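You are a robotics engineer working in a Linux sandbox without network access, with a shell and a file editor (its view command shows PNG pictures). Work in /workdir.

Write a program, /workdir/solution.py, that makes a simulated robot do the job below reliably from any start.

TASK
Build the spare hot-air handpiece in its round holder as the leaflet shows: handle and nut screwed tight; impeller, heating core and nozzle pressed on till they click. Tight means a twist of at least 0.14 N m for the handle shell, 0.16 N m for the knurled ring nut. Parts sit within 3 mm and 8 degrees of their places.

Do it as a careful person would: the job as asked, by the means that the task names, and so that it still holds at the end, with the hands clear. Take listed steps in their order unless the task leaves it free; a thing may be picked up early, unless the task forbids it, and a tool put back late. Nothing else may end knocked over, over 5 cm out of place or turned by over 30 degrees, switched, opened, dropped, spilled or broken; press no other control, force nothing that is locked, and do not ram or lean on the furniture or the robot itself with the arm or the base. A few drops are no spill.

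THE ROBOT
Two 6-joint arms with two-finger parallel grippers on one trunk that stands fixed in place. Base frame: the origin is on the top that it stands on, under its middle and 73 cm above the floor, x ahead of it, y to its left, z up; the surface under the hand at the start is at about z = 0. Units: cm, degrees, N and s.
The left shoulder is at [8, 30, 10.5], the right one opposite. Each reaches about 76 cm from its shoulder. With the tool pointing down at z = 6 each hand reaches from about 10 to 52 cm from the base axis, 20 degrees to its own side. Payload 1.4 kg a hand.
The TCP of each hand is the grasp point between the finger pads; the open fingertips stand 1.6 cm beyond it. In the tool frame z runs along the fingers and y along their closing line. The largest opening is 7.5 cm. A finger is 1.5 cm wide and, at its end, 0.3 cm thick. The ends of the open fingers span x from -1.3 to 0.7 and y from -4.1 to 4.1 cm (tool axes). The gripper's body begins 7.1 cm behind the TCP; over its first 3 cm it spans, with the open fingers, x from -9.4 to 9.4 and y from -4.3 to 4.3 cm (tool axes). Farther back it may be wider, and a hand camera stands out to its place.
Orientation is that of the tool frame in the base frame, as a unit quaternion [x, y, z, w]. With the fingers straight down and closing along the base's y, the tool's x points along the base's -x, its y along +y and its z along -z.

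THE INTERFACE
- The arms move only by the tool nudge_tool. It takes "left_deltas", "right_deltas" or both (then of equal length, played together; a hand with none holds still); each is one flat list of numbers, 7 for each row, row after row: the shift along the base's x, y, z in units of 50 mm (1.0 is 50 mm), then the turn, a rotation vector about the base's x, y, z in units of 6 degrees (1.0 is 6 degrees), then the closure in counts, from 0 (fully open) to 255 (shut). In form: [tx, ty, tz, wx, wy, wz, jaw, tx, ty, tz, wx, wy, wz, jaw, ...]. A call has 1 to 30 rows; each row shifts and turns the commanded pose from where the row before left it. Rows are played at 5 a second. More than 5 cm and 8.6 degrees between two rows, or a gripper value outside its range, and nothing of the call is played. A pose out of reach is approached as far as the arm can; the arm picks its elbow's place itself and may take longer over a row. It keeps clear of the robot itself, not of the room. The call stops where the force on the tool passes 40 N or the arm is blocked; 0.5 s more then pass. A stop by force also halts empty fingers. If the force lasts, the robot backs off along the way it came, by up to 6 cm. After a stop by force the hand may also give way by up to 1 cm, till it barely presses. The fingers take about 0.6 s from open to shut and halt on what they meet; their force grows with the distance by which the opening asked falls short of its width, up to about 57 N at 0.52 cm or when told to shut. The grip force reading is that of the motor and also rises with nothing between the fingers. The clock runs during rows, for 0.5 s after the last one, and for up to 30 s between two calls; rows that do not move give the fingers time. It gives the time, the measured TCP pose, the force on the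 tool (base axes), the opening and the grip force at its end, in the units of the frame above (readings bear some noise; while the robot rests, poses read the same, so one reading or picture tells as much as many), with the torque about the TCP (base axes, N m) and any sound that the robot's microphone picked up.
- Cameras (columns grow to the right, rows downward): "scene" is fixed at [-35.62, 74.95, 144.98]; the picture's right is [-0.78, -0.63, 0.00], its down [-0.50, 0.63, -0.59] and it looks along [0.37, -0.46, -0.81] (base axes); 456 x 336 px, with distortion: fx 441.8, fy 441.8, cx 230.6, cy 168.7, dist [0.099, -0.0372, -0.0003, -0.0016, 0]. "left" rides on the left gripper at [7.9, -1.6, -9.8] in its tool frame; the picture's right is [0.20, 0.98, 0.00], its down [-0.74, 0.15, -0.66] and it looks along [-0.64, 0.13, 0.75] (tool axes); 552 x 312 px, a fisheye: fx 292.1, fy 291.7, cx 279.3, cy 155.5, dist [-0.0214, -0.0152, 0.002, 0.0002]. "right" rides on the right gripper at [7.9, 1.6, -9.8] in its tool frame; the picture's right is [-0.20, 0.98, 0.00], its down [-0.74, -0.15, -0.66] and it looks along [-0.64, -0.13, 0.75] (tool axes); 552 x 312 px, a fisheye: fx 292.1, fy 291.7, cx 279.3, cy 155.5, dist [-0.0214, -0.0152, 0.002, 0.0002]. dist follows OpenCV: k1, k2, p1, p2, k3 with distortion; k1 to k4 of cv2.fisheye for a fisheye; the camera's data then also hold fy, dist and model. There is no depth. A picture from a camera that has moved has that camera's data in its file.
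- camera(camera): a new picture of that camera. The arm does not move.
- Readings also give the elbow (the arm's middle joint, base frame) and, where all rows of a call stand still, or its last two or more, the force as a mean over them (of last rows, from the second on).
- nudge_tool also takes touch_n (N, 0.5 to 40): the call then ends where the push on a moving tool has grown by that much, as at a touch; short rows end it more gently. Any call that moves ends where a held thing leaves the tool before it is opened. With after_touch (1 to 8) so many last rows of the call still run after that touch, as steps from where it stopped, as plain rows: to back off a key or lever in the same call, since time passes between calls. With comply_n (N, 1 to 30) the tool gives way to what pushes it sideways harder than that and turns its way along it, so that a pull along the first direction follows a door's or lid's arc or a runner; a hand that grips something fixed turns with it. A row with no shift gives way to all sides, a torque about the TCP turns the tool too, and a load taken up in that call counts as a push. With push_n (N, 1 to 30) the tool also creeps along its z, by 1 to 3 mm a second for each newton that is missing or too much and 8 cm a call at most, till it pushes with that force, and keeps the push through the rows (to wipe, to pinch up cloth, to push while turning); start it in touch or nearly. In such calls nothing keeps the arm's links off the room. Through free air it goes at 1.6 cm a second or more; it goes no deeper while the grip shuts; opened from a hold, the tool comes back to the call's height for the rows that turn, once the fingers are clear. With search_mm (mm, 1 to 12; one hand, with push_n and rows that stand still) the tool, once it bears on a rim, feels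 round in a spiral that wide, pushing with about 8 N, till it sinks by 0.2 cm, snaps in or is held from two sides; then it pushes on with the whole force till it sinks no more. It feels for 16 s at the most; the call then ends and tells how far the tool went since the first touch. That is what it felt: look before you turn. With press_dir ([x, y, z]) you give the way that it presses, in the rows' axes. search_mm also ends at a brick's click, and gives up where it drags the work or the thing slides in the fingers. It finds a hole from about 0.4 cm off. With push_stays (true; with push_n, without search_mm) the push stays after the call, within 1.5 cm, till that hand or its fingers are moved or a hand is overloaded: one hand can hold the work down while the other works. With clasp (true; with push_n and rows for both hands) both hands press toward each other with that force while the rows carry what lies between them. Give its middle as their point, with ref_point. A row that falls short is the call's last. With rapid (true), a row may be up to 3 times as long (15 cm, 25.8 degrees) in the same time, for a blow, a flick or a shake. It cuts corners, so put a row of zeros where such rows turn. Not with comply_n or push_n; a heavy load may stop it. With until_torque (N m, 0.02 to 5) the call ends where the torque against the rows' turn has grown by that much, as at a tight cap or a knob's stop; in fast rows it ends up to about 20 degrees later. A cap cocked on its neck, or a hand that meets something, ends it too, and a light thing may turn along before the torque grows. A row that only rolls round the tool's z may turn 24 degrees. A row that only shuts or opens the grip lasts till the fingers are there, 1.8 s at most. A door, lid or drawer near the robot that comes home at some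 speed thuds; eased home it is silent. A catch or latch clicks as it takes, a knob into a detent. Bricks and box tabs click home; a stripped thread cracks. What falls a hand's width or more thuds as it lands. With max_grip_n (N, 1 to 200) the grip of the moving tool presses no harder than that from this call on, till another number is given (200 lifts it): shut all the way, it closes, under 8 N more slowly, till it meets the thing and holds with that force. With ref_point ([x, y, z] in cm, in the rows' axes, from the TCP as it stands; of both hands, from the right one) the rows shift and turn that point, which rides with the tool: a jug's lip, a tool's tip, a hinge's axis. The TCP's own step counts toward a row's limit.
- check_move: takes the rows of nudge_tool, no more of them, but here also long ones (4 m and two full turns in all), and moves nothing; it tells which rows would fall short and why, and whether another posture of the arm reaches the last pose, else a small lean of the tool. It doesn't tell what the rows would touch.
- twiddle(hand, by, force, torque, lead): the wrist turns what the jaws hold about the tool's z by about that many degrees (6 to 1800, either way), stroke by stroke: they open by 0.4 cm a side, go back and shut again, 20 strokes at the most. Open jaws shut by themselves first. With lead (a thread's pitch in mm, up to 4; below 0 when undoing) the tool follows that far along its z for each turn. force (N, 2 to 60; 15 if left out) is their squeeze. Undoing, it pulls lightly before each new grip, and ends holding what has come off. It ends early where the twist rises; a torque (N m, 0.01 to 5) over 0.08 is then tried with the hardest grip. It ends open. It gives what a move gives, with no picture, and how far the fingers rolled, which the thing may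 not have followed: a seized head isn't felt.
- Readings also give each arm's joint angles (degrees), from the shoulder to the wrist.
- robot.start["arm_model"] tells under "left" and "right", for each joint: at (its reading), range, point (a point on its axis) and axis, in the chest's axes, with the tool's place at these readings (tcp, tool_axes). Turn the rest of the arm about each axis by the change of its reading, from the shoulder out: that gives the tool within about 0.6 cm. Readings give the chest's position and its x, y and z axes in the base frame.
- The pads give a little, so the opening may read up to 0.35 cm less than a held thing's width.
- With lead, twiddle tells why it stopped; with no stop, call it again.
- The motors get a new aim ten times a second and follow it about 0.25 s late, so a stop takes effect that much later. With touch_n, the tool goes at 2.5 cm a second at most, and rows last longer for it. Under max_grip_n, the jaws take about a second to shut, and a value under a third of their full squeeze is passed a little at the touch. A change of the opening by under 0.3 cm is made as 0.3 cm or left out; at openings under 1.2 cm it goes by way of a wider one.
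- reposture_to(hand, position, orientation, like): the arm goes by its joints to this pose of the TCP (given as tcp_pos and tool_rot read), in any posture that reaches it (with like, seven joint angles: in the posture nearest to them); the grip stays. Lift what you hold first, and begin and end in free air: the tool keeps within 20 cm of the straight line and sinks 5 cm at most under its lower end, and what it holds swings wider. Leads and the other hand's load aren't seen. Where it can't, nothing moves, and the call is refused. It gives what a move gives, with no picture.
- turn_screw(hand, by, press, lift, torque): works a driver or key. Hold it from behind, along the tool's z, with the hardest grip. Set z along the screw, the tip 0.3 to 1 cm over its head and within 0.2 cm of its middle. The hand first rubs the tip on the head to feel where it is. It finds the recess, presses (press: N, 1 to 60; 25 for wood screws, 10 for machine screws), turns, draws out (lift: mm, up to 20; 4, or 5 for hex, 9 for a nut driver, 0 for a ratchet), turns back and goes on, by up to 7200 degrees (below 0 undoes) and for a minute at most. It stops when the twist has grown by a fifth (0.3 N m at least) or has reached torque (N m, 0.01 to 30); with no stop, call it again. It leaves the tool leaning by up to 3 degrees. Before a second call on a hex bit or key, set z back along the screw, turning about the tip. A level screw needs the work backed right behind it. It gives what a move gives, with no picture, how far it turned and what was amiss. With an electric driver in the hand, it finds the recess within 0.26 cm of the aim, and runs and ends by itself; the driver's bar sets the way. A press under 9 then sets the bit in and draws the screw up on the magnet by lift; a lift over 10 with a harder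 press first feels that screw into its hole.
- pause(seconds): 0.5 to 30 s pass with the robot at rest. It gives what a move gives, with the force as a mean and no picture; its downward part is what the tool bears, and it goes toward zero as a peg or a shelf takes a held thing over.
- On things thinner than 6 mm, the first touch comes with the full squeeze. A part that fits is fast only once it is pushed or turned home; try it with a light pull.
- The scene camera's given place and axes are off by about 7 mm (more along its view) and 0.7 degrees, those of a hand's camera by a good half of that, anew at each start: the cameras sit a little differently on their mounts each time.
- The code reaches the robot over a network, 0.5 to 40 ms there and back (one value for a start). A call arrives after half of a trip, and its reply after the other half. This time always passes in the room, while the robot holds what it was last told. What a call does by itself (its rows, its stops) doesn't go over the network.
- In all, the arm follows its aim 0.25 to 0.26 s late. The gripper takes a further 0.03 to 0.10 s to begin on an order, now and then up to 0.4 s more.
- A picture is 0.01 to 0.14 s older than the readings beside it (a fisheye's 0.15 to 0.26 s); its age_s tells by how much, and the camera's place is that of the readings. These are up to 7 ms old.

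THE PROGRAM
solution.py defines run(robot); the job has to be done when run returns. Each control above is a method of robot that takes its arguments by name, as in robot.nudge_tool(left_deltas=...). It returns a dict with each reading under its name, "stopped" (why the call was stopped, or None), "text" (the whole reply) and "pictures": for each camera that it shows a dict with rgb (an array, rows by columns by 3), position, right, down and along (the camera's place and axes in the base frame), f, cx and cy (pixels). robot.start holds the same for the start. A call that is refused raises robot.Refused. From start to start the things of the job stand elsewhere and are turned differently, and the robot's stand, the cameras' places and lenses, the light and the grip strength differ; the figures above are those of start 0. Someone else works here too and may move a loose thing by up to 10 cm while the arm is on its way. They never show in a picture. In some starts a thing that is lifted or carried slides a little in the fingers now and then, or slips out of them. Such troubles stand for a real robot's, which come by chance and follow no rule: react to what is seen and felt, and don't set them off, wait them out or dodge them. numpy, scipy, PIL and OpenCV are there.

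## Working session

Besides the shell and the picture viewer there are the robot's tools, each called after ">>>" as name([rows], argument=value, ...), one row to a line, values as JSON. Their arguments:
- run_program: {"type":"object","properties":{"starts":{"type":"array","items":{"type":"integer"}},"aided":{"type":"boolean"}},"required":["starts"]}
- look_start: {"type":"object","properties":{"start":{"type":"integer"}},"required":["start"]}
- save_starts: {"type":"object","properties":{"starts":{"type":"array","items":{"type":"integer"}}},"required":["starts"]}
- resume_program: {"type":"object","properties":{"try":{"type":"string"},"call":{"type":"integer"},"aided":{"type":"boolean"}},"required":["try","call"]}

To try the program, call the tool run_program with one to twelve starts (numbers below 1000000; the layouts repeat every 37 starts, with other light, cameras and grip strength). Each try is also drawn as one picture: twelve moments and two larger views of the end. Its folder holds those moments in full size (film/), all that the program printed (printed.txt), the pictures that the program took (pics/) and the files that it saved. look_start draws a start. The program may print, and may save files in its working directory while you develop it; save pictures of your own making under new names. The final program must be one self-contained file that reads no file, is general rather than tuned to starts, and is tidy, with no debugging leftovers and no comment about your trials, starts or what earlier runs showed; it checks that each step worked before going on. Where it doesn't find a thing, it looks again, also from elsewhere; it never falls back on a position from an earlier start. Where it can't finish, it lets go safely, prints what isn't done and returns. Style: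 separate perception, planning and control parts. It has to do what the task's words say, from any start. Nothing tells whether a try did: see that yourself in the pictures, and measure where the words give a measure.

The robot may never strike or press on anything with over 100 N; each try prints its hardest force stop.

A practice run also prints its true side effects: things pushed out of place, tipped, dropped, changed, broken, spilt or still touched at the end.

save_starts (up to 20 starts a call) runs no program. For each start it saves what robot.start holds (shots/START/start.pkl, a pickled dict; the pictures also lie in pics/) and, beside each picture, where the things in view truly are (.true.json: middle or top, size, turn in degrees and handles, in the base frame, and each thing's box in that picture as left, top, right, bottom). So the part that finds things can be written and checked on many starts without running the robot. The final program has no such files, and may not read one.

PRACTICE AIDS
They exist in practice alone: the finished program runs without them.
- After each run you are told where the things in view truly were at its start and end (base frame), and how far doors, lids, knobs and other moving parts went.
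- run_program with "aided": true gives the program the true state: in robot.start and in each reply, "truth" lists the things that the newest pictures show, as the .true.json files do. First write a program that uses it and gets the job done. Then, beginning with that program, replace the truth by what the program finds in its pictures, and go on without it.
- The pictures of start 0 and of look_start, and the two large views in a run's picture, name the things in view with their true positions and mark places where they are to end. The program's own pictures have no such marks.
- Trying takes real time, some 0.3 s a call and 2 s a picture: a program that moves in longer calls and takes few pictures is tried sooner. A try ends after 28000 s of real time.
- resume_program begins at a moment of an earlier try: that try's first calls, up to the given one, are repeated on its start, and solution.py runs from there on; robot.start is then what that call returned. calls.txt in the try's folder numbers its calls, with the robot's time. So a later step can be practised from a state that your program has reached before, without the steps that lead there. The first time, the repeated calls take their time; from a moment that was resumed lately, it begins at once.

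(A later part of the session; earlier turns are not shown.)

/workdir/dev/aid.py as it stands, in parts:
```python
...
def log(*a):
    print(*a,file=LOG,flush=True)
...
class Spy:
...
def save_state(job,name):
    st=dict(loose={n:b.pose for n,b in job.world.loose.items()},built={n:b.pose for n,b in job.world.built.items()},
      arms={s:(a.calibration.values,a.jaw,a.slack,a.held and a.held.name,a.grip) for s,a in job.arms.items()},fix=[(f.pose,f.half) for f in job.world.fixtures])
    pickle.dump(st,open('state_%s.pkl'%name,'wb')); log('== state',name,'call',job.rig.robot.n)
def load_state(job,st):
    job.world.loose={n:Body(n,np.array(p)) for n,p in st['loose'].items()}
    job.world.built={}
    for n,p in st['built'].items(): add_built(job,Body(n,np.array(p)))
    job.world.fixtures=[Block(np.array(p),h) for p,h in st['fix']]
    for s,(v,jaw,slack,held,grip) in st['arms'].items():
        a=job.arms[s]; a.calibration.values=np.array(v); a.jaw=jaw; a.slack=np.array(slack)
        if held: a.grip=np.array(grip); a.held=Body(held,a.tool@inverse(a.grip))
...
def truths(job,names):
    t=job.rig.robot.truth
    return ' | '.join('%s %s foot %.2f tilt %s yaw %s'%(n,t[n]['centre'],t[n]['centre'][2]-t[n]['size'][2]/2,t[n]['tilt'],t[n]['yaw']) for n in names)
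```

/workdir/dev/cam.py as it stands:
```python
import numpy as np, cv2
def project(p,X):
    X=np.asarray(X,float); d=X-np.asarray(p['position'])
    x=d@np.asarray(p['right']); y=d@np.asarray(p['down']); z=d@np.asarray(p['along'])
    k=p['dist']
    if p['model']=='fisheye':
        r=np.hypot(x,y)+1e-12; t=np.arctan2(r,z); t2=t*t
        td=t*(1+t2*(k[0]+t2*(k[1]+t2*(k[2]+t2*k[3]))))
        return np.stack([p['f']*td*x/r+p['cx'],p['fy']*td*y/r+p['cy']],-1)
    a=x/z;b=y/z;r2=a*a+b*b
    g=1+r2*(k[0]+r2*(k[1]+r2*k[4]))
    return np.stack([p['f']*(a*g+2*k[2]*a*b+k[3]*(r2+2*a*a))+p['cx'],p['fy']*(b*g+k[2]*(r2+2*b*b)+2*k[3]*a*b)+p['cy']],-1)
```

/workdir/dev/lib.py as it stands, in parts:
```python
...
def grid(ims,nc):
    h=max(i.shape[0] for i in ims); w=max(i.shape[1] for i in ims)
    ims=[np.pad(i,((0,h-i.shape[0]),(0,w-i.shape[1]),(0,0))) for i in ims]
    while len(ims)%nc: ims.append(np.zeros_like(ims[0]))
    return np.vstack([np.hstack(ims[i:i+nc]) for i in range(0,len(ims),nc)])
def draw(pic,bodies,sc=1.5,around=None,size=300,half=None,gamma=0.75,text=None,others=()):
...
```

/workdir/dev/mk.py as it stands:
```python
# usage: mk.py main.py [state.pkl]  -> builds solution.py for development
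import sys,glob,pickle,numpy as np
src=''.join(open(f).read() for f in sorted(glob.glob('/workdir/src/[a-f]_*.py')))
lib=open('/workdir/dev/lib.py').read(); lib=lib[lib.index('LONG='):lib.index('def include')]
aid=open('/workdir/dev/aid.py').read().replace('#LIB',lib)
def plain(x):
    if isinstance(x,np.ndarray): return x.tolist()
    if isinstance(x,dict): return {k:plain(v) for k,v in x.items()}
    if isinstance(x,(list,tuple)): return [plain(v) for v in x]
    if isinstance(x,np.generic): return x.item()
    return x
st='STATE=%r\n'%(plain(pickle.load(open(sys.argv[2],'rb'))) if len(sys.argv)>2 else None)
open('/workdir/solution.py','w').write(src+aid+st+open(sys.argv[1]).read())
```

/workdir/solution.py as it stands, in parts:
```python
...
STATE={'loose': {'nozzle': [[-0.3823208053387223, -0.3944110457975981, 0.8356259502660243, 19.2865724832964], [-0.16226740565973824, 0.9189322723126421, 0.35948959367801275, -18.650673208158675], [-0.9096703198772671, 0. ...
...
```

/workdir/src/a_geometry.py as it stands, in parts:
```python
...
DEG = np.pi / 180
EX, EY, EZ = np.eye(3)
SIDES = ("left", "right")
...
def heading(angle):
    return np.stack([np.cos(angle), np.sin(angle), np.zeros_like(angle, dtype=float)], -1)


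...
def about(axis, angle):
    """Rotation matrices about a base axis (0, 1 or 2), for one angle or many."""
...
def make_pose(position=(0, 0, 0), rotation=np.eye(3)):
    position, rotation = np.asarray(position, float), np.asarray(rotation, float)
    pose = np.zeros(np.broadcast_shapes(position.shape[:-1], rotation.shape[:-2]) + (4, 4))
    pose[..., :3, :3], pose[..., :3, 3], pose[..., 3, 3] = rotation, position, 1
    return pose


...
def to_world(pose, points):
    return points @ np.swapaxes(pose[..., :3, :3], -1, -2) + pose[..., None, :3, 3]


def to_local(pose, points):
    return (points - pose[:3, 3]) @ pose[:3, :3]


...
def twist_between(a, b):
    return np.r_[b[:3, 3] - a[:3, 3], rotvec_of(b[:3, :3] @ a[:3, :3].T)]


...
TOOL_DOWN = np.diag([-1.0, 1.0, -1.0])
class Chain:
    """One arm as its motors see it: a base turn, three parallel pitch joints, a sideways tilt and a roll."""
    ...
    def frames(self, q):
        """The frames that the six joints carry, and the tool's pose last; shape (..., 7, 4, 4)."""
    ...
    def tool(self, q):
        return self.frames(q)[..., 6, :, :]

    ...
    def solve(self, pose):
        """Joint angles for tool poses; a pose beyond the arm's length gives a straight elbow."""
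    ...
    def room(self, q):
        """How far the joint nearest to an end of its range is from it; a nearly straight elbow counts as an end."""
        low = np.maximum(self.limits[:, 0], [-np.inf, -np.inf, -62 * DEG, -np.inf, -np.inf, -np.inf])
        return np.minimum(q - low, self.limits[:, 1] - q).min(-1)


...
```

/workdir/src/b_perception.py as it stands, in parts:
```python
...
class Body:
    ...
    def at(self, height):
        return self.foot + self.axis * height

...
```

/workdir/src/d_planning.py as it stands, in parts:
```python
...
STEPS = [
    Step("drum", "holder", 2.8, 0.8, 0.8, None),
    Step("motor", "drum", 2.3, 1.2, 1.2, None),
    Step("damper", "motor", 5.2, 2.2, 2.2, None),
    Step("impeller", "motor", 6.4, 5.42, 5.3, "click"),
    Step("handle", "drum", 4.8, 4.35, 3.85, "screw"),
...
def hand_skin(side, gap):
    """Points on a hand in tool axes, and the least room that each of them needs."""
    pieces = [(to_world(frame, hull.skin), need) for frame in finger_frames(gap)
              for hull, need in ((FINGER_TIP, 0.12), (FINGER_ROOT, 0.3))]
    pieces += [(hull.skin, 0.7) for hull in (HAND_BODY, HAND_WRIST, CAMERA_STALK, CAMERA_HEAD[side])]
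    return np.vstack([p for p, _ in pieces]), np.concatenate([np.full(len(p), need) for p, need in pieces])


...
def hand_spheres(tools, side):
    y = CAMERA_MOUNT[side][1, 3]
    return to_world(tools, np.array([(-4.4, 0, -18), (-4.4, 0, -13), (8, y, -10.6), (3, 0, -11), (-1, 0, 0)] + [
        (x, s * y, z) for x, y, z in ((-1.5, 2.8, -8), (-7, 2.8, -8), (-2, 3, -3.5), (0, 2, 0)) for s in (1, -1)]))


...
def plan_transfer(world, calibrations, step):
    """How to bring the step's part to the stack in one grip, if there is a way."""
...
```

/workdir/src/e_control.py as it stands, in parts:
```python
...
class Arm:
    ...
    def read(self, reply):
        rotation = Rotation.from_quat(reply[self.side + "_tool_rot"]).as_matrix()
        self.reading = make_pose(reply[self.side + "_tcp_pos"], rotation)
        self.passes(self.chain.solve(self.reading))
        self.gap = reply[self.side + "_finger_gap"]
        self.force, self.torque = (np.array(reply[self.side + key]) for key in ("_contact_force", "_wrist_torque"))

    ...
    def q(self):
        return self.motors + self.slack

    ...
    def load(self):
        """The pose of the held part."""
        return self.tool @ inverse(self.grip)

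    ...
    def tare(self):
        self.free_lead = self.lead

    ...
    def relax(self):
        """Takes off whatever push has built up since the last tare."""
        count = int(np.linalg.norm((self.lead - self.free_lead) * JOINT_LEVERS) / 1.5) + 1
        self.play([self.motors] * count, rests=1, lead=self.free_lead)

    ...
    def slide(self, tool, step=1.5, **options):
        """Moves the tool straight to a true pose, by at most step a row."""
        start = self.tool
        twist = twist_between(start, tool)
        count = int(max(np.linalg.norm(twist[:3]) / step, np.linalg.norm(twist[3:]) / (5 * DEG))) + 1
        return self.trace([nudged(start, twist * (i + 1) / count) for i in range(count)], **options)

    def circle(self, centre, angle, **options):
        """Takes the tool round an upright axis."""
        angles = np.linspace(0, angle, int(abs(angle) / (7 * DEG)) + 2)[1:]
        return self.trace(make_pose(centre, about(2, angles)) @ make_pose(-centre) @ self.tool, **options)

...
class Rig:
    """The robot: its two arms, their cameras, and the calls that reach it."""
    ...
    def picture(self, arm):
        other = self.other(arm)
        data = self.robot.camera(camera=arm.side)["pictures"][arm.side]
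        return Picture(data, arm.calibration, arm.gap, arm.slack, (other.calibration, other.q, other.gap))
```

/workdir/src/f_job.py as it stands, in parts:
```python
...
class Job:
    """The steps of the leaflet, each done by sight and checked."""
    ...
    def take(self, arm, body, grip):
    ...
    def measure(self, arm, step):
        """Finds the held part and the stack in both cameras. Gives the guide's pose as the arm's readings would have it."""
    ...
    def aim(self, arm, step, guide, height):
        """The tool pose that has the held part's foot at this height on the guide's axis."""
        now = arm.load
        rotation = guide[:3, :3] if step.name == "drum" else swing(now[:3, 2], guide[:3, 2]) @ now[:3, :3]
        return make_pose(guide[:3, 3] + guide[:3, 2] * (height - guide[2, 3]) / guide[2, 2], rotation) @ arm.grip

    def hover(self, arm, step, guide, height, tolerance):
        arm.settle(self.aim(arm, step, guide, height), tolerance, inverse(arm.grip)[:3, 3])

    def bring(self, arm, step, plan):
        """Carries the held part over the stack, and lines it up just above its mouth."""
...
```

```bash
cd /workdir; cut -c1-260 runs/021_start1/log.txt | head -40; python3 -c "
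import cv2,numpy as np
a=[cv2.imread('runs/021_start1/'+f) for f in ('v016_meas_nozzle.jpg','v021_meas_nozzle.jpg','v033_meas_nozzle_done.jpg')]
cv2.imwrite('view/a.jpg',np.vstack(a))"
```

```text
0 t=1317 w=219 PLAN nozzle 1.09 right 0.00 [-1.23  0.    0.25] [0.98 0.   0.17]
4 t=1325 w=222 take nozzle z 1.89 tilt 114.6/115 err [-0.7 -0.2  0.2] moved [-0.03 -0.24 -0.01 -0.21 -0.02 -0.43] play [ 0.06  0.05  0.35  0.02 -0.09  0.08] sup 0.56
11 t=1333 w=225 gripped 2.97 3.12 [ 0.15  0.13 -0.88 -0.13  0.07 -0.15]
16 t=1343 w=236 measure nozzle z 24.69 tilt 1.5/2 err [ 0.4 -0.1  0.4] | barrel z 16.07 tilt 0.1/0 err [-0.   0.2  0.7] | rel [-2.32  0.69 86.18] sup [0.5  0.93 0.49 0.58] ang 1.6 play [ 0.29 -0.53  1.23  0.18 -0.1  -0.05] [-0.07  1.1  -1.07  0.2   0.22  0.19]
21 t=1346 w=241 measure nozzle z 24.04 tilt 1.0/1 err [ 0.9  1.  -0.1] | barrel z 16.05 tilt 0.2/0 err [0.2 0.7 0.5] | rel [-0.32 -0.04 79.83] sup [0.53 0.71 0.47 0.63] ang 0.9 play [ 0.11 -0.6   0.89  0.18 -0.14 -0.05] [ 0.15  0.52 -0.06 -0.08  0.02  0.13]
28 t=1352 w=250    down 22.90 [ 0.07 -0.43] 1.51 [-0.3  0.3  1.3]
33 t=1356 w=254 measure nozzle z 22.49 tilt 0.6/34 err [10.8  0.3 -3.6] | barrel z 16.09 tilt 0.4/0 err [-0.1  0.6  0.9] | rel [ 0.18 -0.05 64.  ] sup [0.14 0.61 0.22 0.75] ang 0.3 play [ 0.3  -0.11 -0.34 -0.08  0.03  0.03] [ 0.02 -0.37  0.78  0.11 -0.1  -0.04
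TRUTH nozzle [31.9, 3.9, 24.7] foot 22.85 tilt 34 yaw -142.0
== state nozzle_on call 33
33 t=1356 w=255 PRESS 10.86 left [ 0.35 -0.35 -0.87]
37 t=1364 w=258 take nozzle z 22.90 tilt 0.5/34 err [10.3  1.1  0.5] moved [0. 0. 0. 0. 0. 0.] play [-0.17  0.03  0.05 -0.04  0.1  -0.01] sup 0.20
50 t=1375 w=265    press [-0.51  0.02 -0.64  0.09  0.19 -0.2 ] 2.83 [ 0.  -0.1  3.4]
51 t=1377 w=267    press [-0.88  0.27 -1.22  0.13  0.29 -0.16] 5.67 [ 0.3 -0.1  5.9]
52 t=1378 w=269    press [-0.84  0.81 -1.81  0.25  0.15 -0.05] 8.50 [ 0.9 -0.7  9.1]
53 t=1379 w=271    press [-1.71  0.76 -2.85  0.35  0.47 -0.31] 11.24 [-1.2 -0.6  9.6]
54 t=1381 w=273    press [-2.29  1.51 -3.69  0.52  0.64 -0.17] 14.04 [-1.1 -0.3 14.8]
55 t=1382 w=274    press [-2.98  2.02 -4.43  0.39  0.57 -0.19] 16.78 [-1.1 -0.4 16.6]
56 t=1383 w=276    press [-3.49  2.14 -6.89  0.46  0.81 -0.11] 19.13 [-1.1 -0.5 18.6]
57 t=1385 w=278    press [ -2.53   1.44 -10.89   0.84   1.17  -0.  ] 21.11 [-1.5 -1.2 22.4]
58 t=1386 w=280    press [ -2.77   1.09 -12.01   0.53   0.81  -0.03] 23.57 [-0.5 -0.8 25.1]
59 t=1387 w=282    press [ -3.42   1.43 -13.19   0.27   0.62  -0.15] 26.11 [-1.5 -0.6 26.1]
the nozzle did not click
65 t=1394 w=289 measure nozzle z 23.20 tilt 0.5/35 err [11.4  0.8  4.5] | barrel z 16.09 tilt 0.1/0 err [-0.5  0.5  0.9] | rel [ 0.09 -0.52 71.11] sup [ 0.2  0.7 -1.  -1. ] ang 0.5 play [-0.14 -0.85  0.03 -0.13 -0.01 -0.14] [0. 0. 0. 0. 0. 0.]
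TRUTH nozzle [31.9, 4.0, 24.6] foot 22.75 tilt 35 yaw -141.0
```

View /workdir/view/a.jpg

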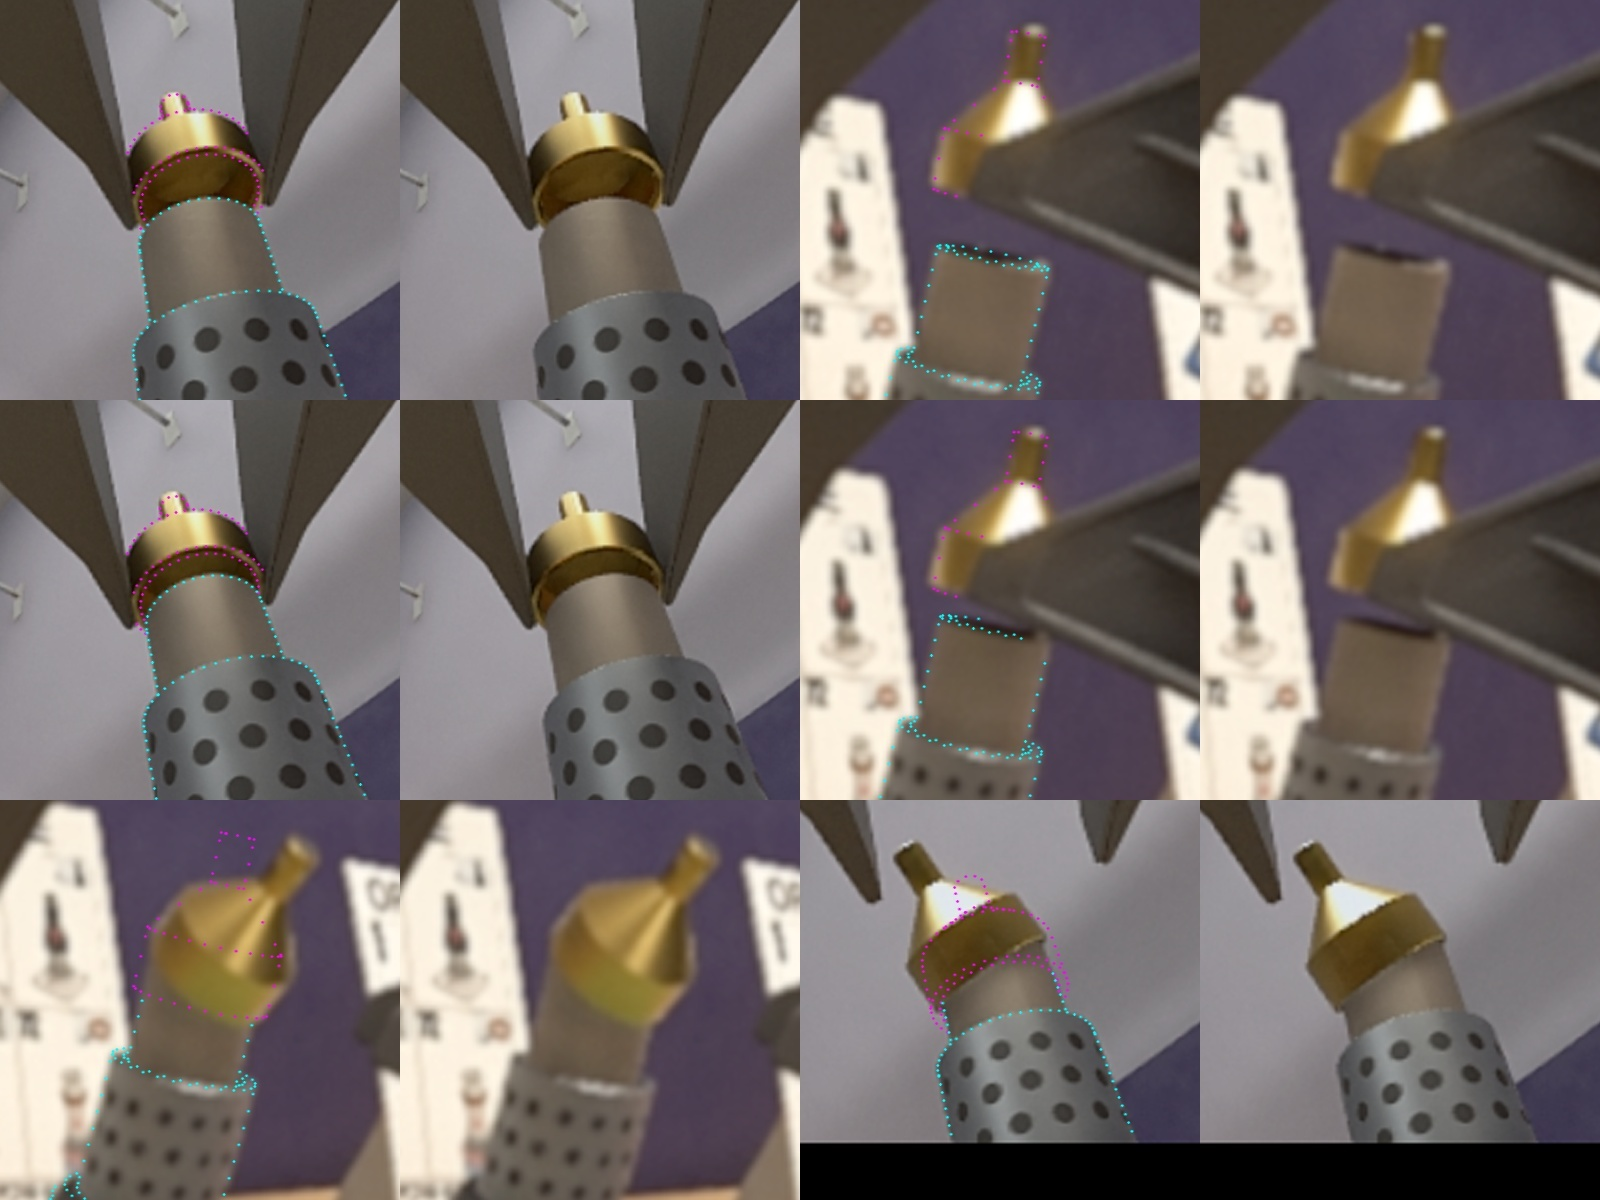

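```bash
cd /workdir; cat > dev/m2.py <<'EOF'
def run(robot):
    job=Job(Spy(robot)); load_state(job,STATE)
    step=STEPS[13]
    plan=plan_transfer(job.world,job.rig.calibrations,step); arm=job.arms[plan.side]
    job.take(arm,job.world.loose[step.name],plan.grip); job.bring(arm,step,plan); save_state(job,'nozzle_over')
    other=job.rig.other(arm); ims=[]
    for k in range(2):
        guide=job.measure(arm,step); job.hover(arm,step,guide,step.mouth+0.25,0.03); arm.tare(); row=[]
        for i in range(9):
            arm.slide(job.aim(arm,step,guide,arm.load[2,3]-0.25),rests=4)
            p=job.rig.picture(other); t=job.rig.robot.truth
            log('  z %.2f lat %s push %.2f F %s |'%(arm.load[2,3],to_local(guide,arm.load[:3,3])[:2]*10,arm.push,arm.force),truths(job,['nozzle','barrel']))
            if i%2==0: row.append(draw(p,[],around=job.world.built['barrel'].at(7.4),half=2.5,size=300))
            if arm.push>4: break
        ims+=row+[row[0]*0]*(5-len(row))
        arm.relax(); job.hover(arm,step,guide,step.mouth+0.5,0.1)
    cv2.imwrite('seq.jpg',grid(ims,5))
EOF
python3 dev/mk.py dev/m2.py runs/020_start1/state_guard.pkl
```

```text
(no output)
```

>>> resume_program(try="020_start1", call=1059, aided=true)

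```text
start 1: the program ran to its end; ended at 1394 s after 86 calls; force stops 0; side effects: hg nozzle is still touched; picture: runs/022_start1/film.png
truly, at the start (base frame, cm): blower drum middle [22.8, -4.5, 2.0], turned -167.0 degrees; blower motor middle [20.3, 18.9, 2.6], turned 133.0 degrees; yellow damper ring middle [35.9, 35.8, 1.4], turned -161.0 degrees; blue grip sleeve middle [39.1, 26.5, 2.5], turned 19.0 degrees; red trim ring middle [46.1, 10.6, 0.6], turned -169.0 degrees; mica sleeve middle [28.7, 11.5, 2.5], turned 84.0 degrees; steel barrel middle [34.4, -15.0, 3.7], turned -25.0 degrees; orange insulating ring middle [34.9, -7.2, 0.4], turned -152.0 degrees; perforated heat guard middle [12.8, -12.2, 1.6], turned 102.0 degrees; white impeller middle [40.9, -7.0, 0.7], turned -80.0 degrees; handle shell middle [20.6, 8.2, 2.3], turned -29.0 degrees; ceramic heating core middle [40.9, 13.0, 0.9], turned 89.0 degrees; knurled ring nut middle [42.1, -16.1, 1.4], turned 54.0 degrees; brass nozzle middle [20.9, -18.0, 1.1], turned 23.0 degrees; scrap tray middle [26.5, -36.5, 0.9], turned -90.0 degrees; leaflet middle [49.4, -47.0, 13.3], turned -90.0 degrees
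truly, at the end (base frame, cm): blower drum middle [32.0, 4.0, 2.8], turned -92.0 degrees; blue grip sleeve middle [33.0, 4.0, 10.9], turned -16.0 degrees; red trim ring middle [33.0, 3.9, 14.0], turned 178.0 degrees; steel barrel middle [33.1, 3.9, 19.7], turned -27.0 degrees; perforated heat guard middle [33.1, 3.9, 19.3], turned 134.0 degrees; handle shell middle [33.0, 3.9, 10.4], turned 45.0 degrees; knurled ring nut middle [33.0, 3.9, 16.3], turned 57.0 degrees; brass nozzle middle [33.0, 4.0, 26.0], turned -135.0 degrees; leaflet middle [61.1, 2.4, 13.3], turned -87.0 degrees
```

```bash
cd /workdir; cut -c1-230 runs/022_start1/log.txt | head -40
```

```text
4 t=1325 w=4 take nozzle z 1.89 tilt 114.6/115 err [-0.9  0.   0.2] moved [-0.19 -0.21 -0.01  0.11  0.08  0.29] play [-0.05  0.29  0.42  0.03 -0.09  0.1 ] sup 0.57
12 t=1334 w=7 gripped 2.97 3.12 [-0.38  0.39 -1.23 -0.09  0.16  0.02]
17 t=1344 w=18 measure nozzle z 24.64 tilt 1.6/1 err [ 0.2 -0.5 -1.1] | barrel z 16.02 tilt 0.3/0 err [0.2 0.3 0.2] | rel [-3.53  2.1  86.16] sup [0.53 0.91 0.46 0.63] ang 1.7 play [ 0.35 -0.69  0.92  0.19 -0.01 -0.07] [-0.11  0.9
== state nozzle_over call 28
30 t=1352 w=30 measure nozzle z 24.26 tilt 0.7/2 err [1.  0.3 0.1] | barrel z 16.02 tilt 0.4/0 err [0.6 0.2 0.2] | rel [-0.07 -0.41 82.45] sup [0.53 0.84 0.41 0.62] ang 0.6 play [ 0.15 -0.19  0.91  0.12 -0.06 -0.02] [-0.28  0.44 -
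  z 23.29 lat [-0.27 -0.13] push -0.17 F [-0.3 -0.2  0.3] | nozzle [33.1, 3.9, 25.3] foot 23.45 tilt 1 yaw -136.0 | barrel [33.0, 3.9, 19.7] foot 16.00 tilt 0 yaw -27.0
  z 23.11 lat [-0.58 -0.02] push -0.06 F [-0.1 -0.3  0.4] | nozzle [33.1, 3.9, 25.2] foot 23.35 tilt 1 yaw -136.0 | barrel [33.0, 3.9, 19.7] foot 16.00 tilt 0 yaw -27.0
  z 23.04 lat [0.76 0.05] push 0.09 F [0.4 0.6 1.5] | nozzle [33.0, 3.8, 25.1] foot 23.25 tilt 2 yaw -136.0 | barrel [33.0, 3.9, 19.7] foot 16.00 tilt 0 yaw -27.0
  z 23.08 lat [ 0.84 -0.52] push 0.33 F [ 0.4 -0.5  0.9] | nozzle [33.0, 3.8, 25.1] foot 23.25 tilt 2 yaw -136.0 | barrel [33.0, 3.9, 19.7] foot 16.00 tilt 0 yaw -27.0
  z 23.05 lat [0.81 0.22] push 0.51 F [ 0.7  1.  -0.1] | nozzle [32.9, 3.8, 25.1] foot 23.25 tilt 2 yaw -136.0 | barrel [33.0, 3.9, 19.7] foot 16.00 tilt 0 yaw -27.0
  z 23.02 lat [0.71 0.33] push 0.71 F [0.4 0.6 0.6] | nozzle [32.9, 3.8, 25.1] foot 23.25 tilt 1 yaw -136.0 | barrel [33.0, 3.9, 19.7] foot 16.00 tilt 0 yaw -27.0
  z 23.00 lat [0.58 0.15] push 0.92 F [-0.1 -1.7  0.8] | nozzle [33.0, 3.8, 25.1] foot 23.25 tilt 2 yaw -136.0 | barrel [33.0, 3.9, 19.7] foot 16.00 tilt 0 yaw -27.0
  z 22.96 lat [ 0.22 -0.21] push 1.15 F [-0.1  0.1  1.8] | nozzle [33.0, 3.9, 25.0] foot 23.15 tilt 2 yaw -136.0 | barrel [33.0, 3.9, 19.7] foot 16.00 tilt 0 yaw -27.0
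  z 22.93 lat [-0.6  -0.05] push 1.35 F [-0.1  0.1  2.6] | nozzle [33.1, 3.9, 25.0] foot 23.15 tilt 2 yaw -136.0 | barrel [33.1, 3.9, 19.7] foot 16.00 tilt 0 yaw -27.0
57 t=1372 w=60 measure nozzle z 24.15 tilt 0.4/1 err [ 0.5  0.2 -1. ] | barrel z 16.04 tilt 0.4/0 err [0.6 0.7 0.4] | rel [-0.37  0.48 81.14] sup [0.55 0.77 0.39 0.62] ang 0.0 play [ 0.38 -0.24  0.46  0.16 -0.05 -0.04] [-0.32  0.5
  z 23.83 lat [ 1.67 -0.27] push 0.44 F [0.8 0.4 1. ] | nozzle [32.9, 3.9, 25.9] foot 24.05 tilt 2 yaw -135.0 | barrel [33.0, 3.9, 19.7] foot 16.00 tilt 0 yaw -27.0
  z 23.56 lat [0.42 0.15] push 0.38 F [-0.3  0.   0.1] | nozzle [33.0, 3.9, 25.6] foot 23.75 tilt 2 yaw -135.0 | barrel [33.0, 3.9, 19.7] foot 16.00 tilt 0 yaw -27.0
  z 23.31 lat [-0.91  0.25] push 0.38 F [-1.2  0.1 -0.1] | nozzle [33.1, 3.9, 25.3] foot 23.45 tilt 1 yaw -135.0 | barrel [33.0, 3.9, 19.7] foot 16.00 tilt 0 yaw -27.0
  z 23.21 lat [-1.37 -0.4 ] push 0.55 F [-0.2  0.5  0.6] | nozzle [33.2, 4.0, 25.3] foot 23.45 tilt 1 yaw -135.0 | barrel [33.0, 3.9, 19.7] foot 16.00 tilt 0 yaw -27.0
  z 23.07 lat [-0.51  0.78] push 0.65 F [ 0.4 -0.4  1. ] | nozzle [33.1, 3.9, 25.1] foot 23.25 tilt 1 yaw -135.0 | barrel [33.0, 3.9, 19.7] foot 16.00 tilt 0 yaw -27.0
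  z 23.02 lat [-0.6   0.28] push 0.82 F [ 0.6 -0.8  1.3] | nozzle [33.1, 3.9, 25.1] foot 23.25 tilt 2 yaw -135.0 | barrel [33.1, 3.9, 19.7] foot 16.00 tilt 0 yaw -27.0
  z 23.01 lat [-0.75  0.32] push 1.03 F [-0.5  0.3  1. ] | nozzle [33.1, 3.9, 25.1] foot 23.25 tilt 2 yaw -135.0 | barrel [33.1, 3.9, 19.7] foot 16.00 tilt 0 yaw -27.0
  z 23.02 lat [ 0.27 -0.3 ] push 1.25 F [-0.8 -0.1  0.8] | nozzle [33.0, 3.9, 25.1] foot 23.25 tilt 2 yaw -135.0 | barrel [33.1, 4.0, 19.7] foot 16.00 tilt 0 yaw -27.0
  z 23.00 lat [ 0.44 -0.05] push 1.44 F [-0.3 -1.3  0.6] | nozzle [33.0, 3.9, 25.1] foot 23.25 tilt 2 yaw -135.0 | barrel [33.1, 3.9, 19.7] foot 16.00 tilt 0 yaw -27.0
```

View /workdir/runs/022_start1/seq.jpg

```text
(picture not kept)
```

```bash
cd /workdir; ls view | head -80; cat dev/leaf.py; python3 -c "
import json;d=json.load(open('shots/1/pics/000_scene.true.json'));print(type(d)); 
for t in (d if isinstance(d,list) else d['things']): print(t) if 'nozzle' in t['name'] or 'barrel' in t['name'] else 0" 2>&1 | cut -c1-600; ls shots/1 shots/1/pics
```

```text
a.jpg
a.png
b.png
m.png
q.png
import sys; sys.path.insert(0,'dev')
from cam import *
import pickle
out=pickle.load(open('runs/004_start1/leaf.pkl','rb'))
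tiles={}
i=0
for y in [19.9,12.9,5.9,-15,-8,-1]:
    for s in [22,13.5,6]:
        p=out[i]; i+=1
        u,v=np.meshgrid(np.linspace(5,-5,400),np.linspace(5,-5.5,420))
        Y=y+u; Sx=s+v-1
        X=np.stack([51.45+Sx*0.45-0.052*(Y-2.4),Y,Sx*0.893],-1)
        m=project(p,X).astype(np.float32)
        tiles[(y,s)]=cv2.remap(p['rgb'],m[...,0],m[...,1],cv2.INTER_LANCZOS4)
for nm,ys in (('a',[19.9,12.9,5.9]),('b',[-1,-8,-15])):
    cv2.imwrite(f'view/{nm}.png',np.vstack([np.hstack([tiles[(y,s)] for y in ys]) for s in [22,13.5,6]])[...,::-1])
<class 'dict'>
{'name': 'steel barrel', 'centre': [34.4, -15.0, 3.7], 'size': [3.1, 3.1, 7.4], 'yaw': -25.0, 'tilt': 0, 'foot_top_z': [0.0, 7.4], 'box': [286, 222, 301, 244]}
{'name': 'brass nozzle', 'centre': [20.9, -18.0, 1.1], 'size': [3.1, 3.1, 3.7], 'yaw': 23.0, 'tilt': 115, 'foot_top_z': [-1.0, 3.3], 'box': [248, 281, 264, 300]}
shots/1:
pics
start.pkl

shots/1/pics:
000_left.json
000_left.png
000_left.true.json
000_right.json
000_right.png
000_right.true.json
000_scene.json
000_scene.png
000_scene.true.json
```

```bash
cd /workdir; python3 dev/leaf.py; python3 -c "
import json;d=json.load(open('shots/1/pics/000_scene.true.json'));print({k:(v if k!='things' else len(v)) for k,v in d.items()})" | cut -c1-1500; python3 -c "
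import cv2,numpy as np
a=np.hstack([cv2.imread('view/a.png'),cv2.imread('view/b.png')]); cv2.imwrite('view/a.jpg',cv2.resize(a,None,fx=.7,fy=.7,interpolation=cv2.INTER_AREA))"
```

```text
{'time_s': 0.0, 'things': 16}
```

View /workdir/view/a.jpg

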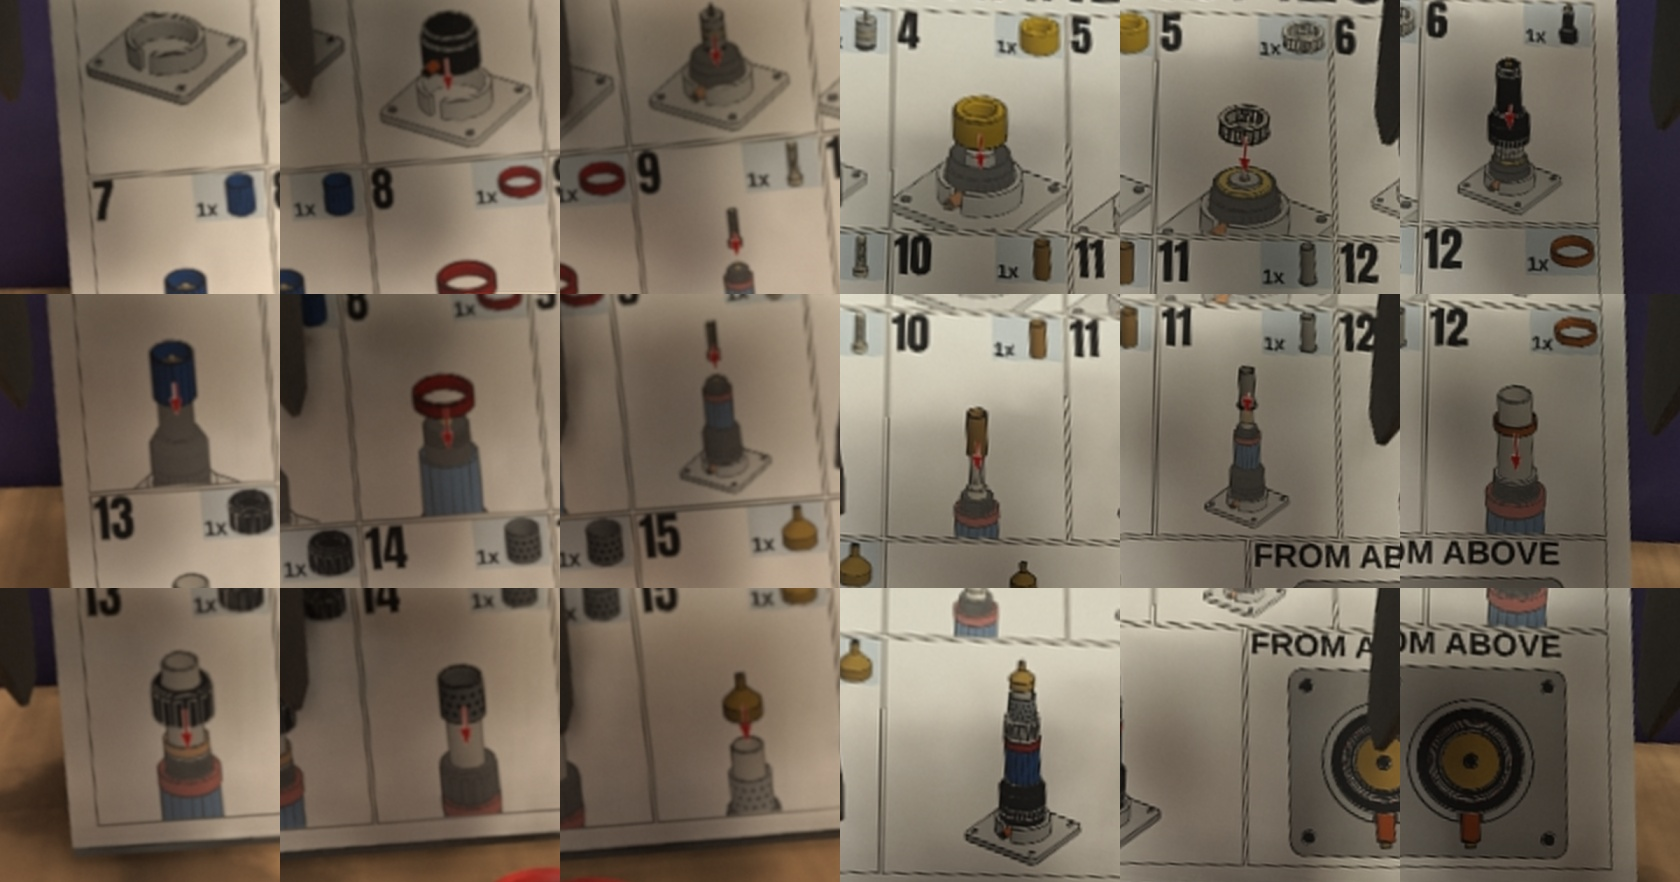

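```bash
cd /workdir; cat > dev/m3.py <<'EOF'
def run(robot):
    rig=Rig(robot); rng=np.random.default_rng(1); out=[]
    for side in SIDES:
        arm=rig.arms[side]; ch=arm.chain; n=0
        while n<500:
            p=ch.base+rng.uniform(6,30)*heading(rng.uniform(-2.2,2.2))+rng.choice([rng.uniform(1,8),rng.uniform(1,30)])*EZ
            R=about(2,rng.uniform(-4,4))@about(1,rng.uniform(0,1.0))@about(2,rng.uniform(-4,4))@TOOL_DOWN
            T=make_pose(p,R); q=ch.solve(T)
            if ch.room(q)<3*DEG or np.abs(ch.tool(q)-T).max()>1e-3 or abs(q[4])>78*DEG: continue
            n+=1
            P=ch.tool(np.linspace(arm.motors,q,9)); tw=[twist_between(a,b) for a,b in zip(P,P[1:])]
            rows=[float(x) for t in tw for x in (*t[:3]/5,*t[3:]/(6*DEG),0)]
            try: r=robot.check_move(**{side+'_deltas':rows})['text']
            except robot.Refused as e: r='REFUSED '+str(e)
            out.append((side,q,r))
    pickle.dump(out,open('cm.pkl','wb'))
EOF
python3 dev/mk.py dev/m3.py
```

```text
(no output)
```

>>> run_program(starts=[1], aided=true)

```text
start 1: the program ran to its end; ended at 6 s after 1000 calls; force stops 0; side effects: none; picture: runs/023_start1/film.png
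truly, at the start (base frame, cm): blower drum middle [22.8, -4.5, 2.0], turned -167.0 degrees; blower motor middle [20.3, 18.9, 2.6], turned 133.0 degrees; yellow damper ring middle [35.9, 35.8, 1.4], turned -161.0 degrees; blue grip sleeve middle [39.1, 26.5, 2.5], turned 19.0 degrees; red trim ring middle [46.1, 10.6, 0.6], turned -169.0 degrees; mica sleeve middle [28.7, 11.5, 2.5], turned 84.0 degrees; steel barrel middle [34.4, -15.0, 3.7], turned -25.0 degrees; orange insulating ring middle [34.9, -7.2, 0.4], turned -152.0 degrees; perforated heat guard middle [12.8, -12.2, 1.6], turned 102.0 degrees; white impeller middle [40.9, -7.0, 0.7], turned -80.0 degrees; handle shell middle [20.6, 8.2, 2.3], turned -29.0 degrees; ceramic heating core middle [40.9, 13.0, 0.9], turned 89.0 degrees; knurled ring nut middle [42.1, -16.1, 1.4], turned 54.0 degrees; brass nozzle middle [20.9, -18.0, 1.1], turned 23.0 degrees; scrap tray middle [26.5, -36.5, 0.9], turned -90.0 degrees; leaflet middle [49.4, -47.0, 13.3], turned -90.0 degrees
truly, at the end (base frame, cm): blower drum middle [22.8, -4.5, 2.0], turned -167.0 degrees; blower motor middle [20.3, 18.9, 2.6], turned 133.0 degrees; yellow damper ring middle [35.9, 35.8, 1.4], turned -161.0 degrees; blue grip sleeve middle [39.1, 26.5, 2.5], turned 19.0 degrees; red trim ring middle [46.1, 10.6, 0.6], turned -169.0 degrees; mica sleeve middle [28.7, 11.5, 2.5], turned 84.0 degrees; steel barrel middle [34.4, -15.0, 3.7], turned -25.0 degrees; orange insulating ring middle [34.9, -7.2, 0.4], turned -152.0 degrees; perforated heat guard middle [12.8, -12.2, 1.6], turned 102.0 degrees; white impeller middle [40.9, -7.0, 0.7], turned -80.0 degrees; handle shell middle [20.6, 8.2, 2.3], turned -29.0 degrees; ceramic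 heating core middle [40.9, 13.0, 0.9], turned 89.0 degrees; knurled ring nut middle [42.1, -16.1, 1.4], turned 54.0 degrees; brass nozzle middle [20.9, -18.0, 1.1], turned 23.0 degrees; scrap tray middle [26.5, -36.5, 0.9], turned -90.0 degrees; leaflet middle [49.4, -47.0, 13.3], turned -90.0 degrees
```

```bash
cd /workdir; python3 -c "
import pickle,re,collections
o=pickle.load(open('runs/023_start1/cm.pkl','rb'))
c=collections.Counter(re.sub(r'-?[\d.]+','#',r)[:260] for s,q,r in o)
for k,v in c.most_common(14): print(v,repr(k))
"; cat dev/p1.py
```

```text
585 'every row is in reach'
60 "right hand would fall short: row #, # (row #: the arm would meet the robot's body; short by # cm and # degrees; no clear posture reaches the last pose from here)"
52 "left hand would fall short: row # (row #: the arm would meet the robot's body; short by # cm and # degrees; no clear posture reaches the last pose from here; it does with the tool turned by [#, #, #] degrees about the base axes)"
48 "left hand would fall short: row #, # (row #: the arm would meet the robot's body; short by # cm and # degrees; no clear posture reaches the last pose from here)"
48 "right hand would fall short: row # (row #: the arm would meet the robot's body; short by # cm and # degrees; no clear posture reaches the last pose from here; it does with the tool turned by [#, #, #] degrees about the base axes)"
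35 "left hand would fall short: row # (row #: the arm would meet the robot's body; short by # cm and # degrees; no clear posture reaches the last pose from here)"
30 "left hand would fall short: row #, # (row #: the arm would meet the robot's body; short by # cm and # degrees; no clear posture reaches the last pose from here; it does with the tool turned by [#, #, #] degrees about the base axes)"
27 "right hand would fall short: row # (row #: the arm would meet the robot's body; short by # cm and # degrees; no clear posture reaches the last pose from here)"
22 "left hand would fall short: row #, #, # (row #: the arm would meet the robot's body; short by # cm and # degrees; no clear posture reaches the last pose from here)"
22 "right hand would fall short: row #, #, # (row #: the arm would meet the robot's body; short by # cm and # degrees; no clear posture reaches the last pose from here)"
16 "right hand would fall short: row #, # (row #: the arm would meet the robot's body; short by # cm and # degrees; no clear posture reaches the last pose from here; it does with the tool turned by [#, #, #] degrees about the base axes)"
14 "left hand would fall short: row #, #, # (row #: the arm would meet the robot's body; short by # cm and # degrees; no clear posture reaches the last pose from here; it does with the tool turned by [#, #, #] degrees about the base axes)"
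9 "right hand would fall short: row #, #, # (row #: the arm would meet the robot's body; short by # cm and # degrees; another posture of the arm reaches the last pose)"
9 "right hand would fall short: row #, #, # (row #: the arm would meet the robot's body; short by # cm and # degrees; no clear posture reaches the last pose from here; it does with the tool turned by [#, #, #] degrees about the base axes)"
exec(open('/workdir/dev/lib.py').read())
import json,time,os
HY={}
def world_of(k):
    st=pickle.load(open(f'shots/{k}/start.pkl','rb')); T={}
    for f in glob.glob(f'shots/{k}/pics/*.true.json'):
        for t in json.load(open(f))['things']: T[t['name']]=t
    W=World()
    for n,t in T.items():
        if n in SHORT: W.loose[SHORT[n]]=Body(SHORT[n],truth_pose(t))
    hy=T['scrap tray']['centre'][1]+40.5 if 'scrap tray' in T else T['leaflet']['centre'][1]+51 if 'leaflet' in T else None
    return st,W,T,hy
def add_fixtures(W,hy,xl=50.5):
    for x,y in ((xl,hy-2),(39.7,hy-51)):
        R=about(1,27*DEG); W.fixtures.append(Block(make_pose(np.array([x,y,0])+R@[5,0,15],R),(5,21,15)))
    W.fixtures.append(Block(make_pose((26.5,hy-40.5,0.9)),(4,5,.9)))
    for y in (30,-30): W.fixtures.append(Block(make_pose((6,y,4)),(4.5,4.5,4)))
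    W.fixtures.append(Block(make_pose((-1,0,40)),(4,4,40)))
if __name__=='__main__':
  for k in map(int,sys.argv[1:]):
    st,W,T,hy=world_of(k)
    if hy is None: print(k,'?'); continue
    W.built['holder']=Body('holder',make_pose((33,hy,0),about(2,np.pi))); add_fixtures(W,hy)
    cal={s:Calibration(Chain(st['arm_model'][s],np.array([0,0,10.5])),s) for s in SIDES}
    out=[];t=time.time()
    for step in STEPS:
        if step.name in W.loose:
            p=plan_transfer(W,cal,step)
            if np.isfinite(p.cost):
                z=p.grip[:3,2]; b=np.degrees(np.arctan2(np.hypot(z[0],z[1]),-z[2]))*-np.sign(p.grip[2,0])
                out.append('%s:%.1f%s b%.0f h%.1f%s'%(step.name[:3],p.cost,p.side[0],b,p.grip[2,3],' e%.1f'%p.early if p.early else ''))
            else: out.append(step.name.upper()+str(W.loose[step.name].middle[:2].round()))
            del W.loose[step.name]
        W.built[step.name]=Body(step.name,seat_pose(W,step))
    print(k,'hy %.0f t%.0f'%(hy,time.time()-t),' | '.join(out))
```

```bash
cd /workdir; cat > dev/sc1.py <<'EOF'
exec(open('/workdir/dev/lib.py').read())
import re
o=pickle.load(open('runs/023_start1/cm.pkl','rb')); st=pickle.load(open('shots/1/start.pkl','rb'))
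ch={s:Chain(st['arm_model'][s],np.array([0,0,10.5])) for s in SIDES}
D=[]
for s,q,r in o:
    if r.startswith('every'): bad=0
    elif 'body' in r and re.search(r'row ([\d, ]+) \(',r).group(1).strip().endswith('8'): bad=1
    else: continue
    fr=ch[s].frames(q); D.append((s,fr,bad,q))
bad=np.array([d[2] for d in D]); print(len(D),bad.sum())
def seg(P,a,b):
    t=np.clip((P-a)@(b-a)/((b-a)@(b-a)),0,1); return np.linalg.norm(P-a-t[:,None]*(b-a),axis=1)
F=[]
for s,fr,b,q in D:
    sk=to_world(fr[6],hand_skin(s,7.5)[0]); hs=hand_spheres(fr[6],s); base=ch[s].base
    F.append([seg(sk,fr[1,:3,3],fr[2,:3,3]).min(),seg(sk,base,base+10.5*EZ).min(),seg(sk,-EX,-EX+150*EZ).min(),seg(hs,fr[1,:3,3],fr[2,:3,3]).min(),seg(hs,base,base+10.5*EZ).min(),seg(hs,-EX,-EX+150*EZ).min(),seg(sk,fr[2,:3,3],fr[3,:3,3]).min(),q[3]/DEG,q[4]/DEG,q[2]/DEG])
F=np.array(F)
print(ch['left'].base,ch['left'].links,ch['left'].limits/DEG)
for i in range(F.shape[1]): print(i,'ok pct',np.percentile(F[bad==0,i],[0,1,5,20,50,100]),'bad pct',np.percentile(F[bad==1,i],[0,50,80,95,99,100]))
best=[]
for a in np.arange(3,14,.5):
  for b in np.arange(3,16,.5):
    for c in np.arange(3,16,1):
        p=(F[:,3]<a)|(F[:,4]<b)|(F[:,5]<c); best.append((4*(~p&(bad==1)).sum()+(p&(bad==0)).sum(),a,b,c,(~p&(bad==1)).sum(),(p&(bad==0)).sum()))
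print(sorted(best)[:3])
pickle.dump((D,F),open('/tmp/sc.pkl','wb'))
EOF
python3 dev/sc1.py
```

```text
1000 415
[ 6. 30.  0.] [[  2.     0.    10.5 ]
 [ -0.     0.    26.4 ]
 [ 24.5    0.     6.  ]
 [  0.     0.    -7.4 ]
 [  0.     0.     0.  ]
 [ -4.4    0.   -16.63]] [[-173.  148.]
 [ -88.  118.]
 [ -88.   85.]
 [-178.   -2.]
 [ -88.   88.]
 [-118.  118.]]
0 ok pct [ 2.88  3.78  5.03  7.56 11.26 21.49] bad pct [ 0.01  3.22  8.96 16.6  19.75 20.79]
1 ok pct [ 4.8   5.6   6.76  9.5  13.45 26.81] bad pct [ 0.03  4.82 10.58 19.74 22.55 23.97]
2 ok pct [ 0.36  3.65  7.36 18.45 34.38 55.63] bad pct [ 0.11 18.7  30.88 36.43 38.9  40.03]
3 ok pct [ 5.58  6.66  7.76 10.42 14.18 25.11] bad pct [ 0.57  6.11 12.23 19.53 23.04 24.15]
4 ok pct [ 7.05  8.46  9.69 12.44 16.46 29.6 ] bad pct [ 0.55  7.69 13.63 22.89 25.39 26.84]
5 ok pct [ 2.27  5.86 10.06 21.56 37.41 58.17] bad pct [ 0.21 21.9  34.05 39.39 42.16 43.09]
6 ok pct [2.8  2.85 2.9  3.15 3.88 4.43] bad pct [2.79 3.87 4.12 4.27 4.37 4.4 ]
7 ok pct [-90.6  -77.59 -63.04 -43.69 -30.26  -5.04] bad pct [-92.92 -23.16 -13.4   -7.6   -5.7   -5.1 ]
8 ok pct [-52.08 -48.68 -37.45 -16.37   0.26  55.25] bad pct [-52.46  -0.02  16.9   38.84  48.59  53.03]
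9 ok pct [-8.24  4.5  10.34 24.69 38.29 78.53] bad pct [-2.06 55.22 64.14 72.82 78.77 80.63]
[(np.int64(143), np.float64(7.0), np.float64(11.5), np.int64(12), np.int64(6), np.int64(119)), (np.int64(147), np.float64(3.0), np.float64(11.5), np.int64(12), np.int64(7), np.int64(119)), (np.int64(147), np.float64(3.5), np.float64(11.5), np.int64(12), np.int64(7), np.int64(119))]
```

```bash
cd /workdir; cat > dev/sc2.py <<'EOF'
exec(open('/workdir/dev/lib.py').read())
D,F=pickle.load(open('/tmp/sc.pkl','rb')); bad=np.array([d[2] for d in D])
P=[to_world(fr[6],hand_skin(s,7.5)[0])*(1,1 if s=='left' else -1,1) for s,fr,b,q in D]
ims=[]
for z0,z1 in ((-5,4),(4,8),(8,12),(12,18),(18,26),(26,40)):
    im=np.full((600,400,3),255,'u1')
    for p,b in zip(P,bad):
        if not b:
            p=p[(p[:,2]>z0)&(p[:,2]<z1)]
            u=((p[:,0]+15)*10).astype(int); v=((55-p[:,1])*10).astype(int); k=(u>=0)&(u<400)&(v>=0)&(v<600); im[v[k],u[k]]=0
    for x,y in ((6,30),(0,0)): cv2.circle(im,((x+15)*10,(55-y)*10),50,(0,0,255))
    cv2.putText(im,'%s..%s'%(z0,z1),(3,15),0,.6,(255,0,0)); ims.append(im)
cv2.imwrite('view/a.png',grid(ims,3))
def box(P,lo,hi): return np.linalg.norm(np.maximum(np.maximum(lo-P,P-hi),0),axis=-1)
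k=(bad==1)&(F[:,1]>8)
print(np.array([np.r_[P[i][P[i][:,0].argmin()],F[i,:3],F[i,7:]] for i in np.flatnonzero(k)[:25]]).round(1))
EOF
python3 dev/sc2.py
```

```text
[[ -7.   12.   14.9  11.1  12.7   2.6 -29.4   2.   40.7]
 [-12.2   6.5  13.6  13.8  15.6   1.1 -49.7  -6.2  50.8]
 [ -7.3   8.3  14.5  13.   14.8   0.7 -37.7  13.5  34.9]
 [-11.3  11.9   9.4  10.2   8.8   4.3 -92.9 -13.8  76. ]
 [ -0.4  43.9  13.4   7.6   9.3  40.  -25.2  30.7  49.9]
 [-10.4  16.9   4.6  10.5  12.1   3.9 -37.2  37.2  50. ]
 [-20.4   9.    9.8  17.8  20.5   2.  -18.3  29.9  23.2]
 [ -8.3  14.8  24.7  13.9  15.8   1.1 -42.9  35.7  46.8]
 [ -2.1  48.3  11.8   6.7   8.4  38.8 -24.8   2.8  51.6]
 [-16.7   2.8  11.9  11.6  19.9   3.4  -6.6   4.    6.4]
 [ -4.2   7.7   8.2   5.8   8.2   4.4 -29.2  -9.1  39.8]
 [ -6.5   5.7  20.7   7.1  11.8   3.6  -8.5  15.8  31.6]
 [ -2.9   1.6  11.4   9.1  11.1   0.7 -56.6  -3.2  46. ]
 [ -1.6  41.3   7.2   8.2   9.9  36.6 -57.7 -21.9  73.7]
 [-11.7   6.1   4.2  18.1  19.9   0.3 -37.   43.   34.5]
 [-17.3  12.3  17.5  10.   10.9   6.9  -7.6   8.1  32.3]
 [ -7.    6.8  10.    7.5   9.4   1.2 -50.5   0.6  47.6]
 [-15.2   7.3   9.4  17.2  19.1   3.9 -44.4  -3.9  40.9]
 [ -7.3  17.8  13.2   8.4  10.3   7.4 -31.6   3.3  48.9]
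 [-16.2   7.   16.2  15.4  20.9   2.2 -18.1   4.   12.6]
 [  6.4  41.2   5.9   8.3   8.8  39.6 -75.2 -13.7  64.7]
 [ -7.8   9.3  13.4  12.2  13.8   4.6 -54.3 -18.7  60.7]
 [ -6.8   6.   16.   13.8  16.1   0.8 -45.3   3.1  32.8]
 [ -1.2  14.   19.    9.3  10.8   7.4 -41.1  20.6  58.1]
 [ -7.6  10.4  12.6  15.4  17.2   2.  -43.9   4.7  41. ]]
```

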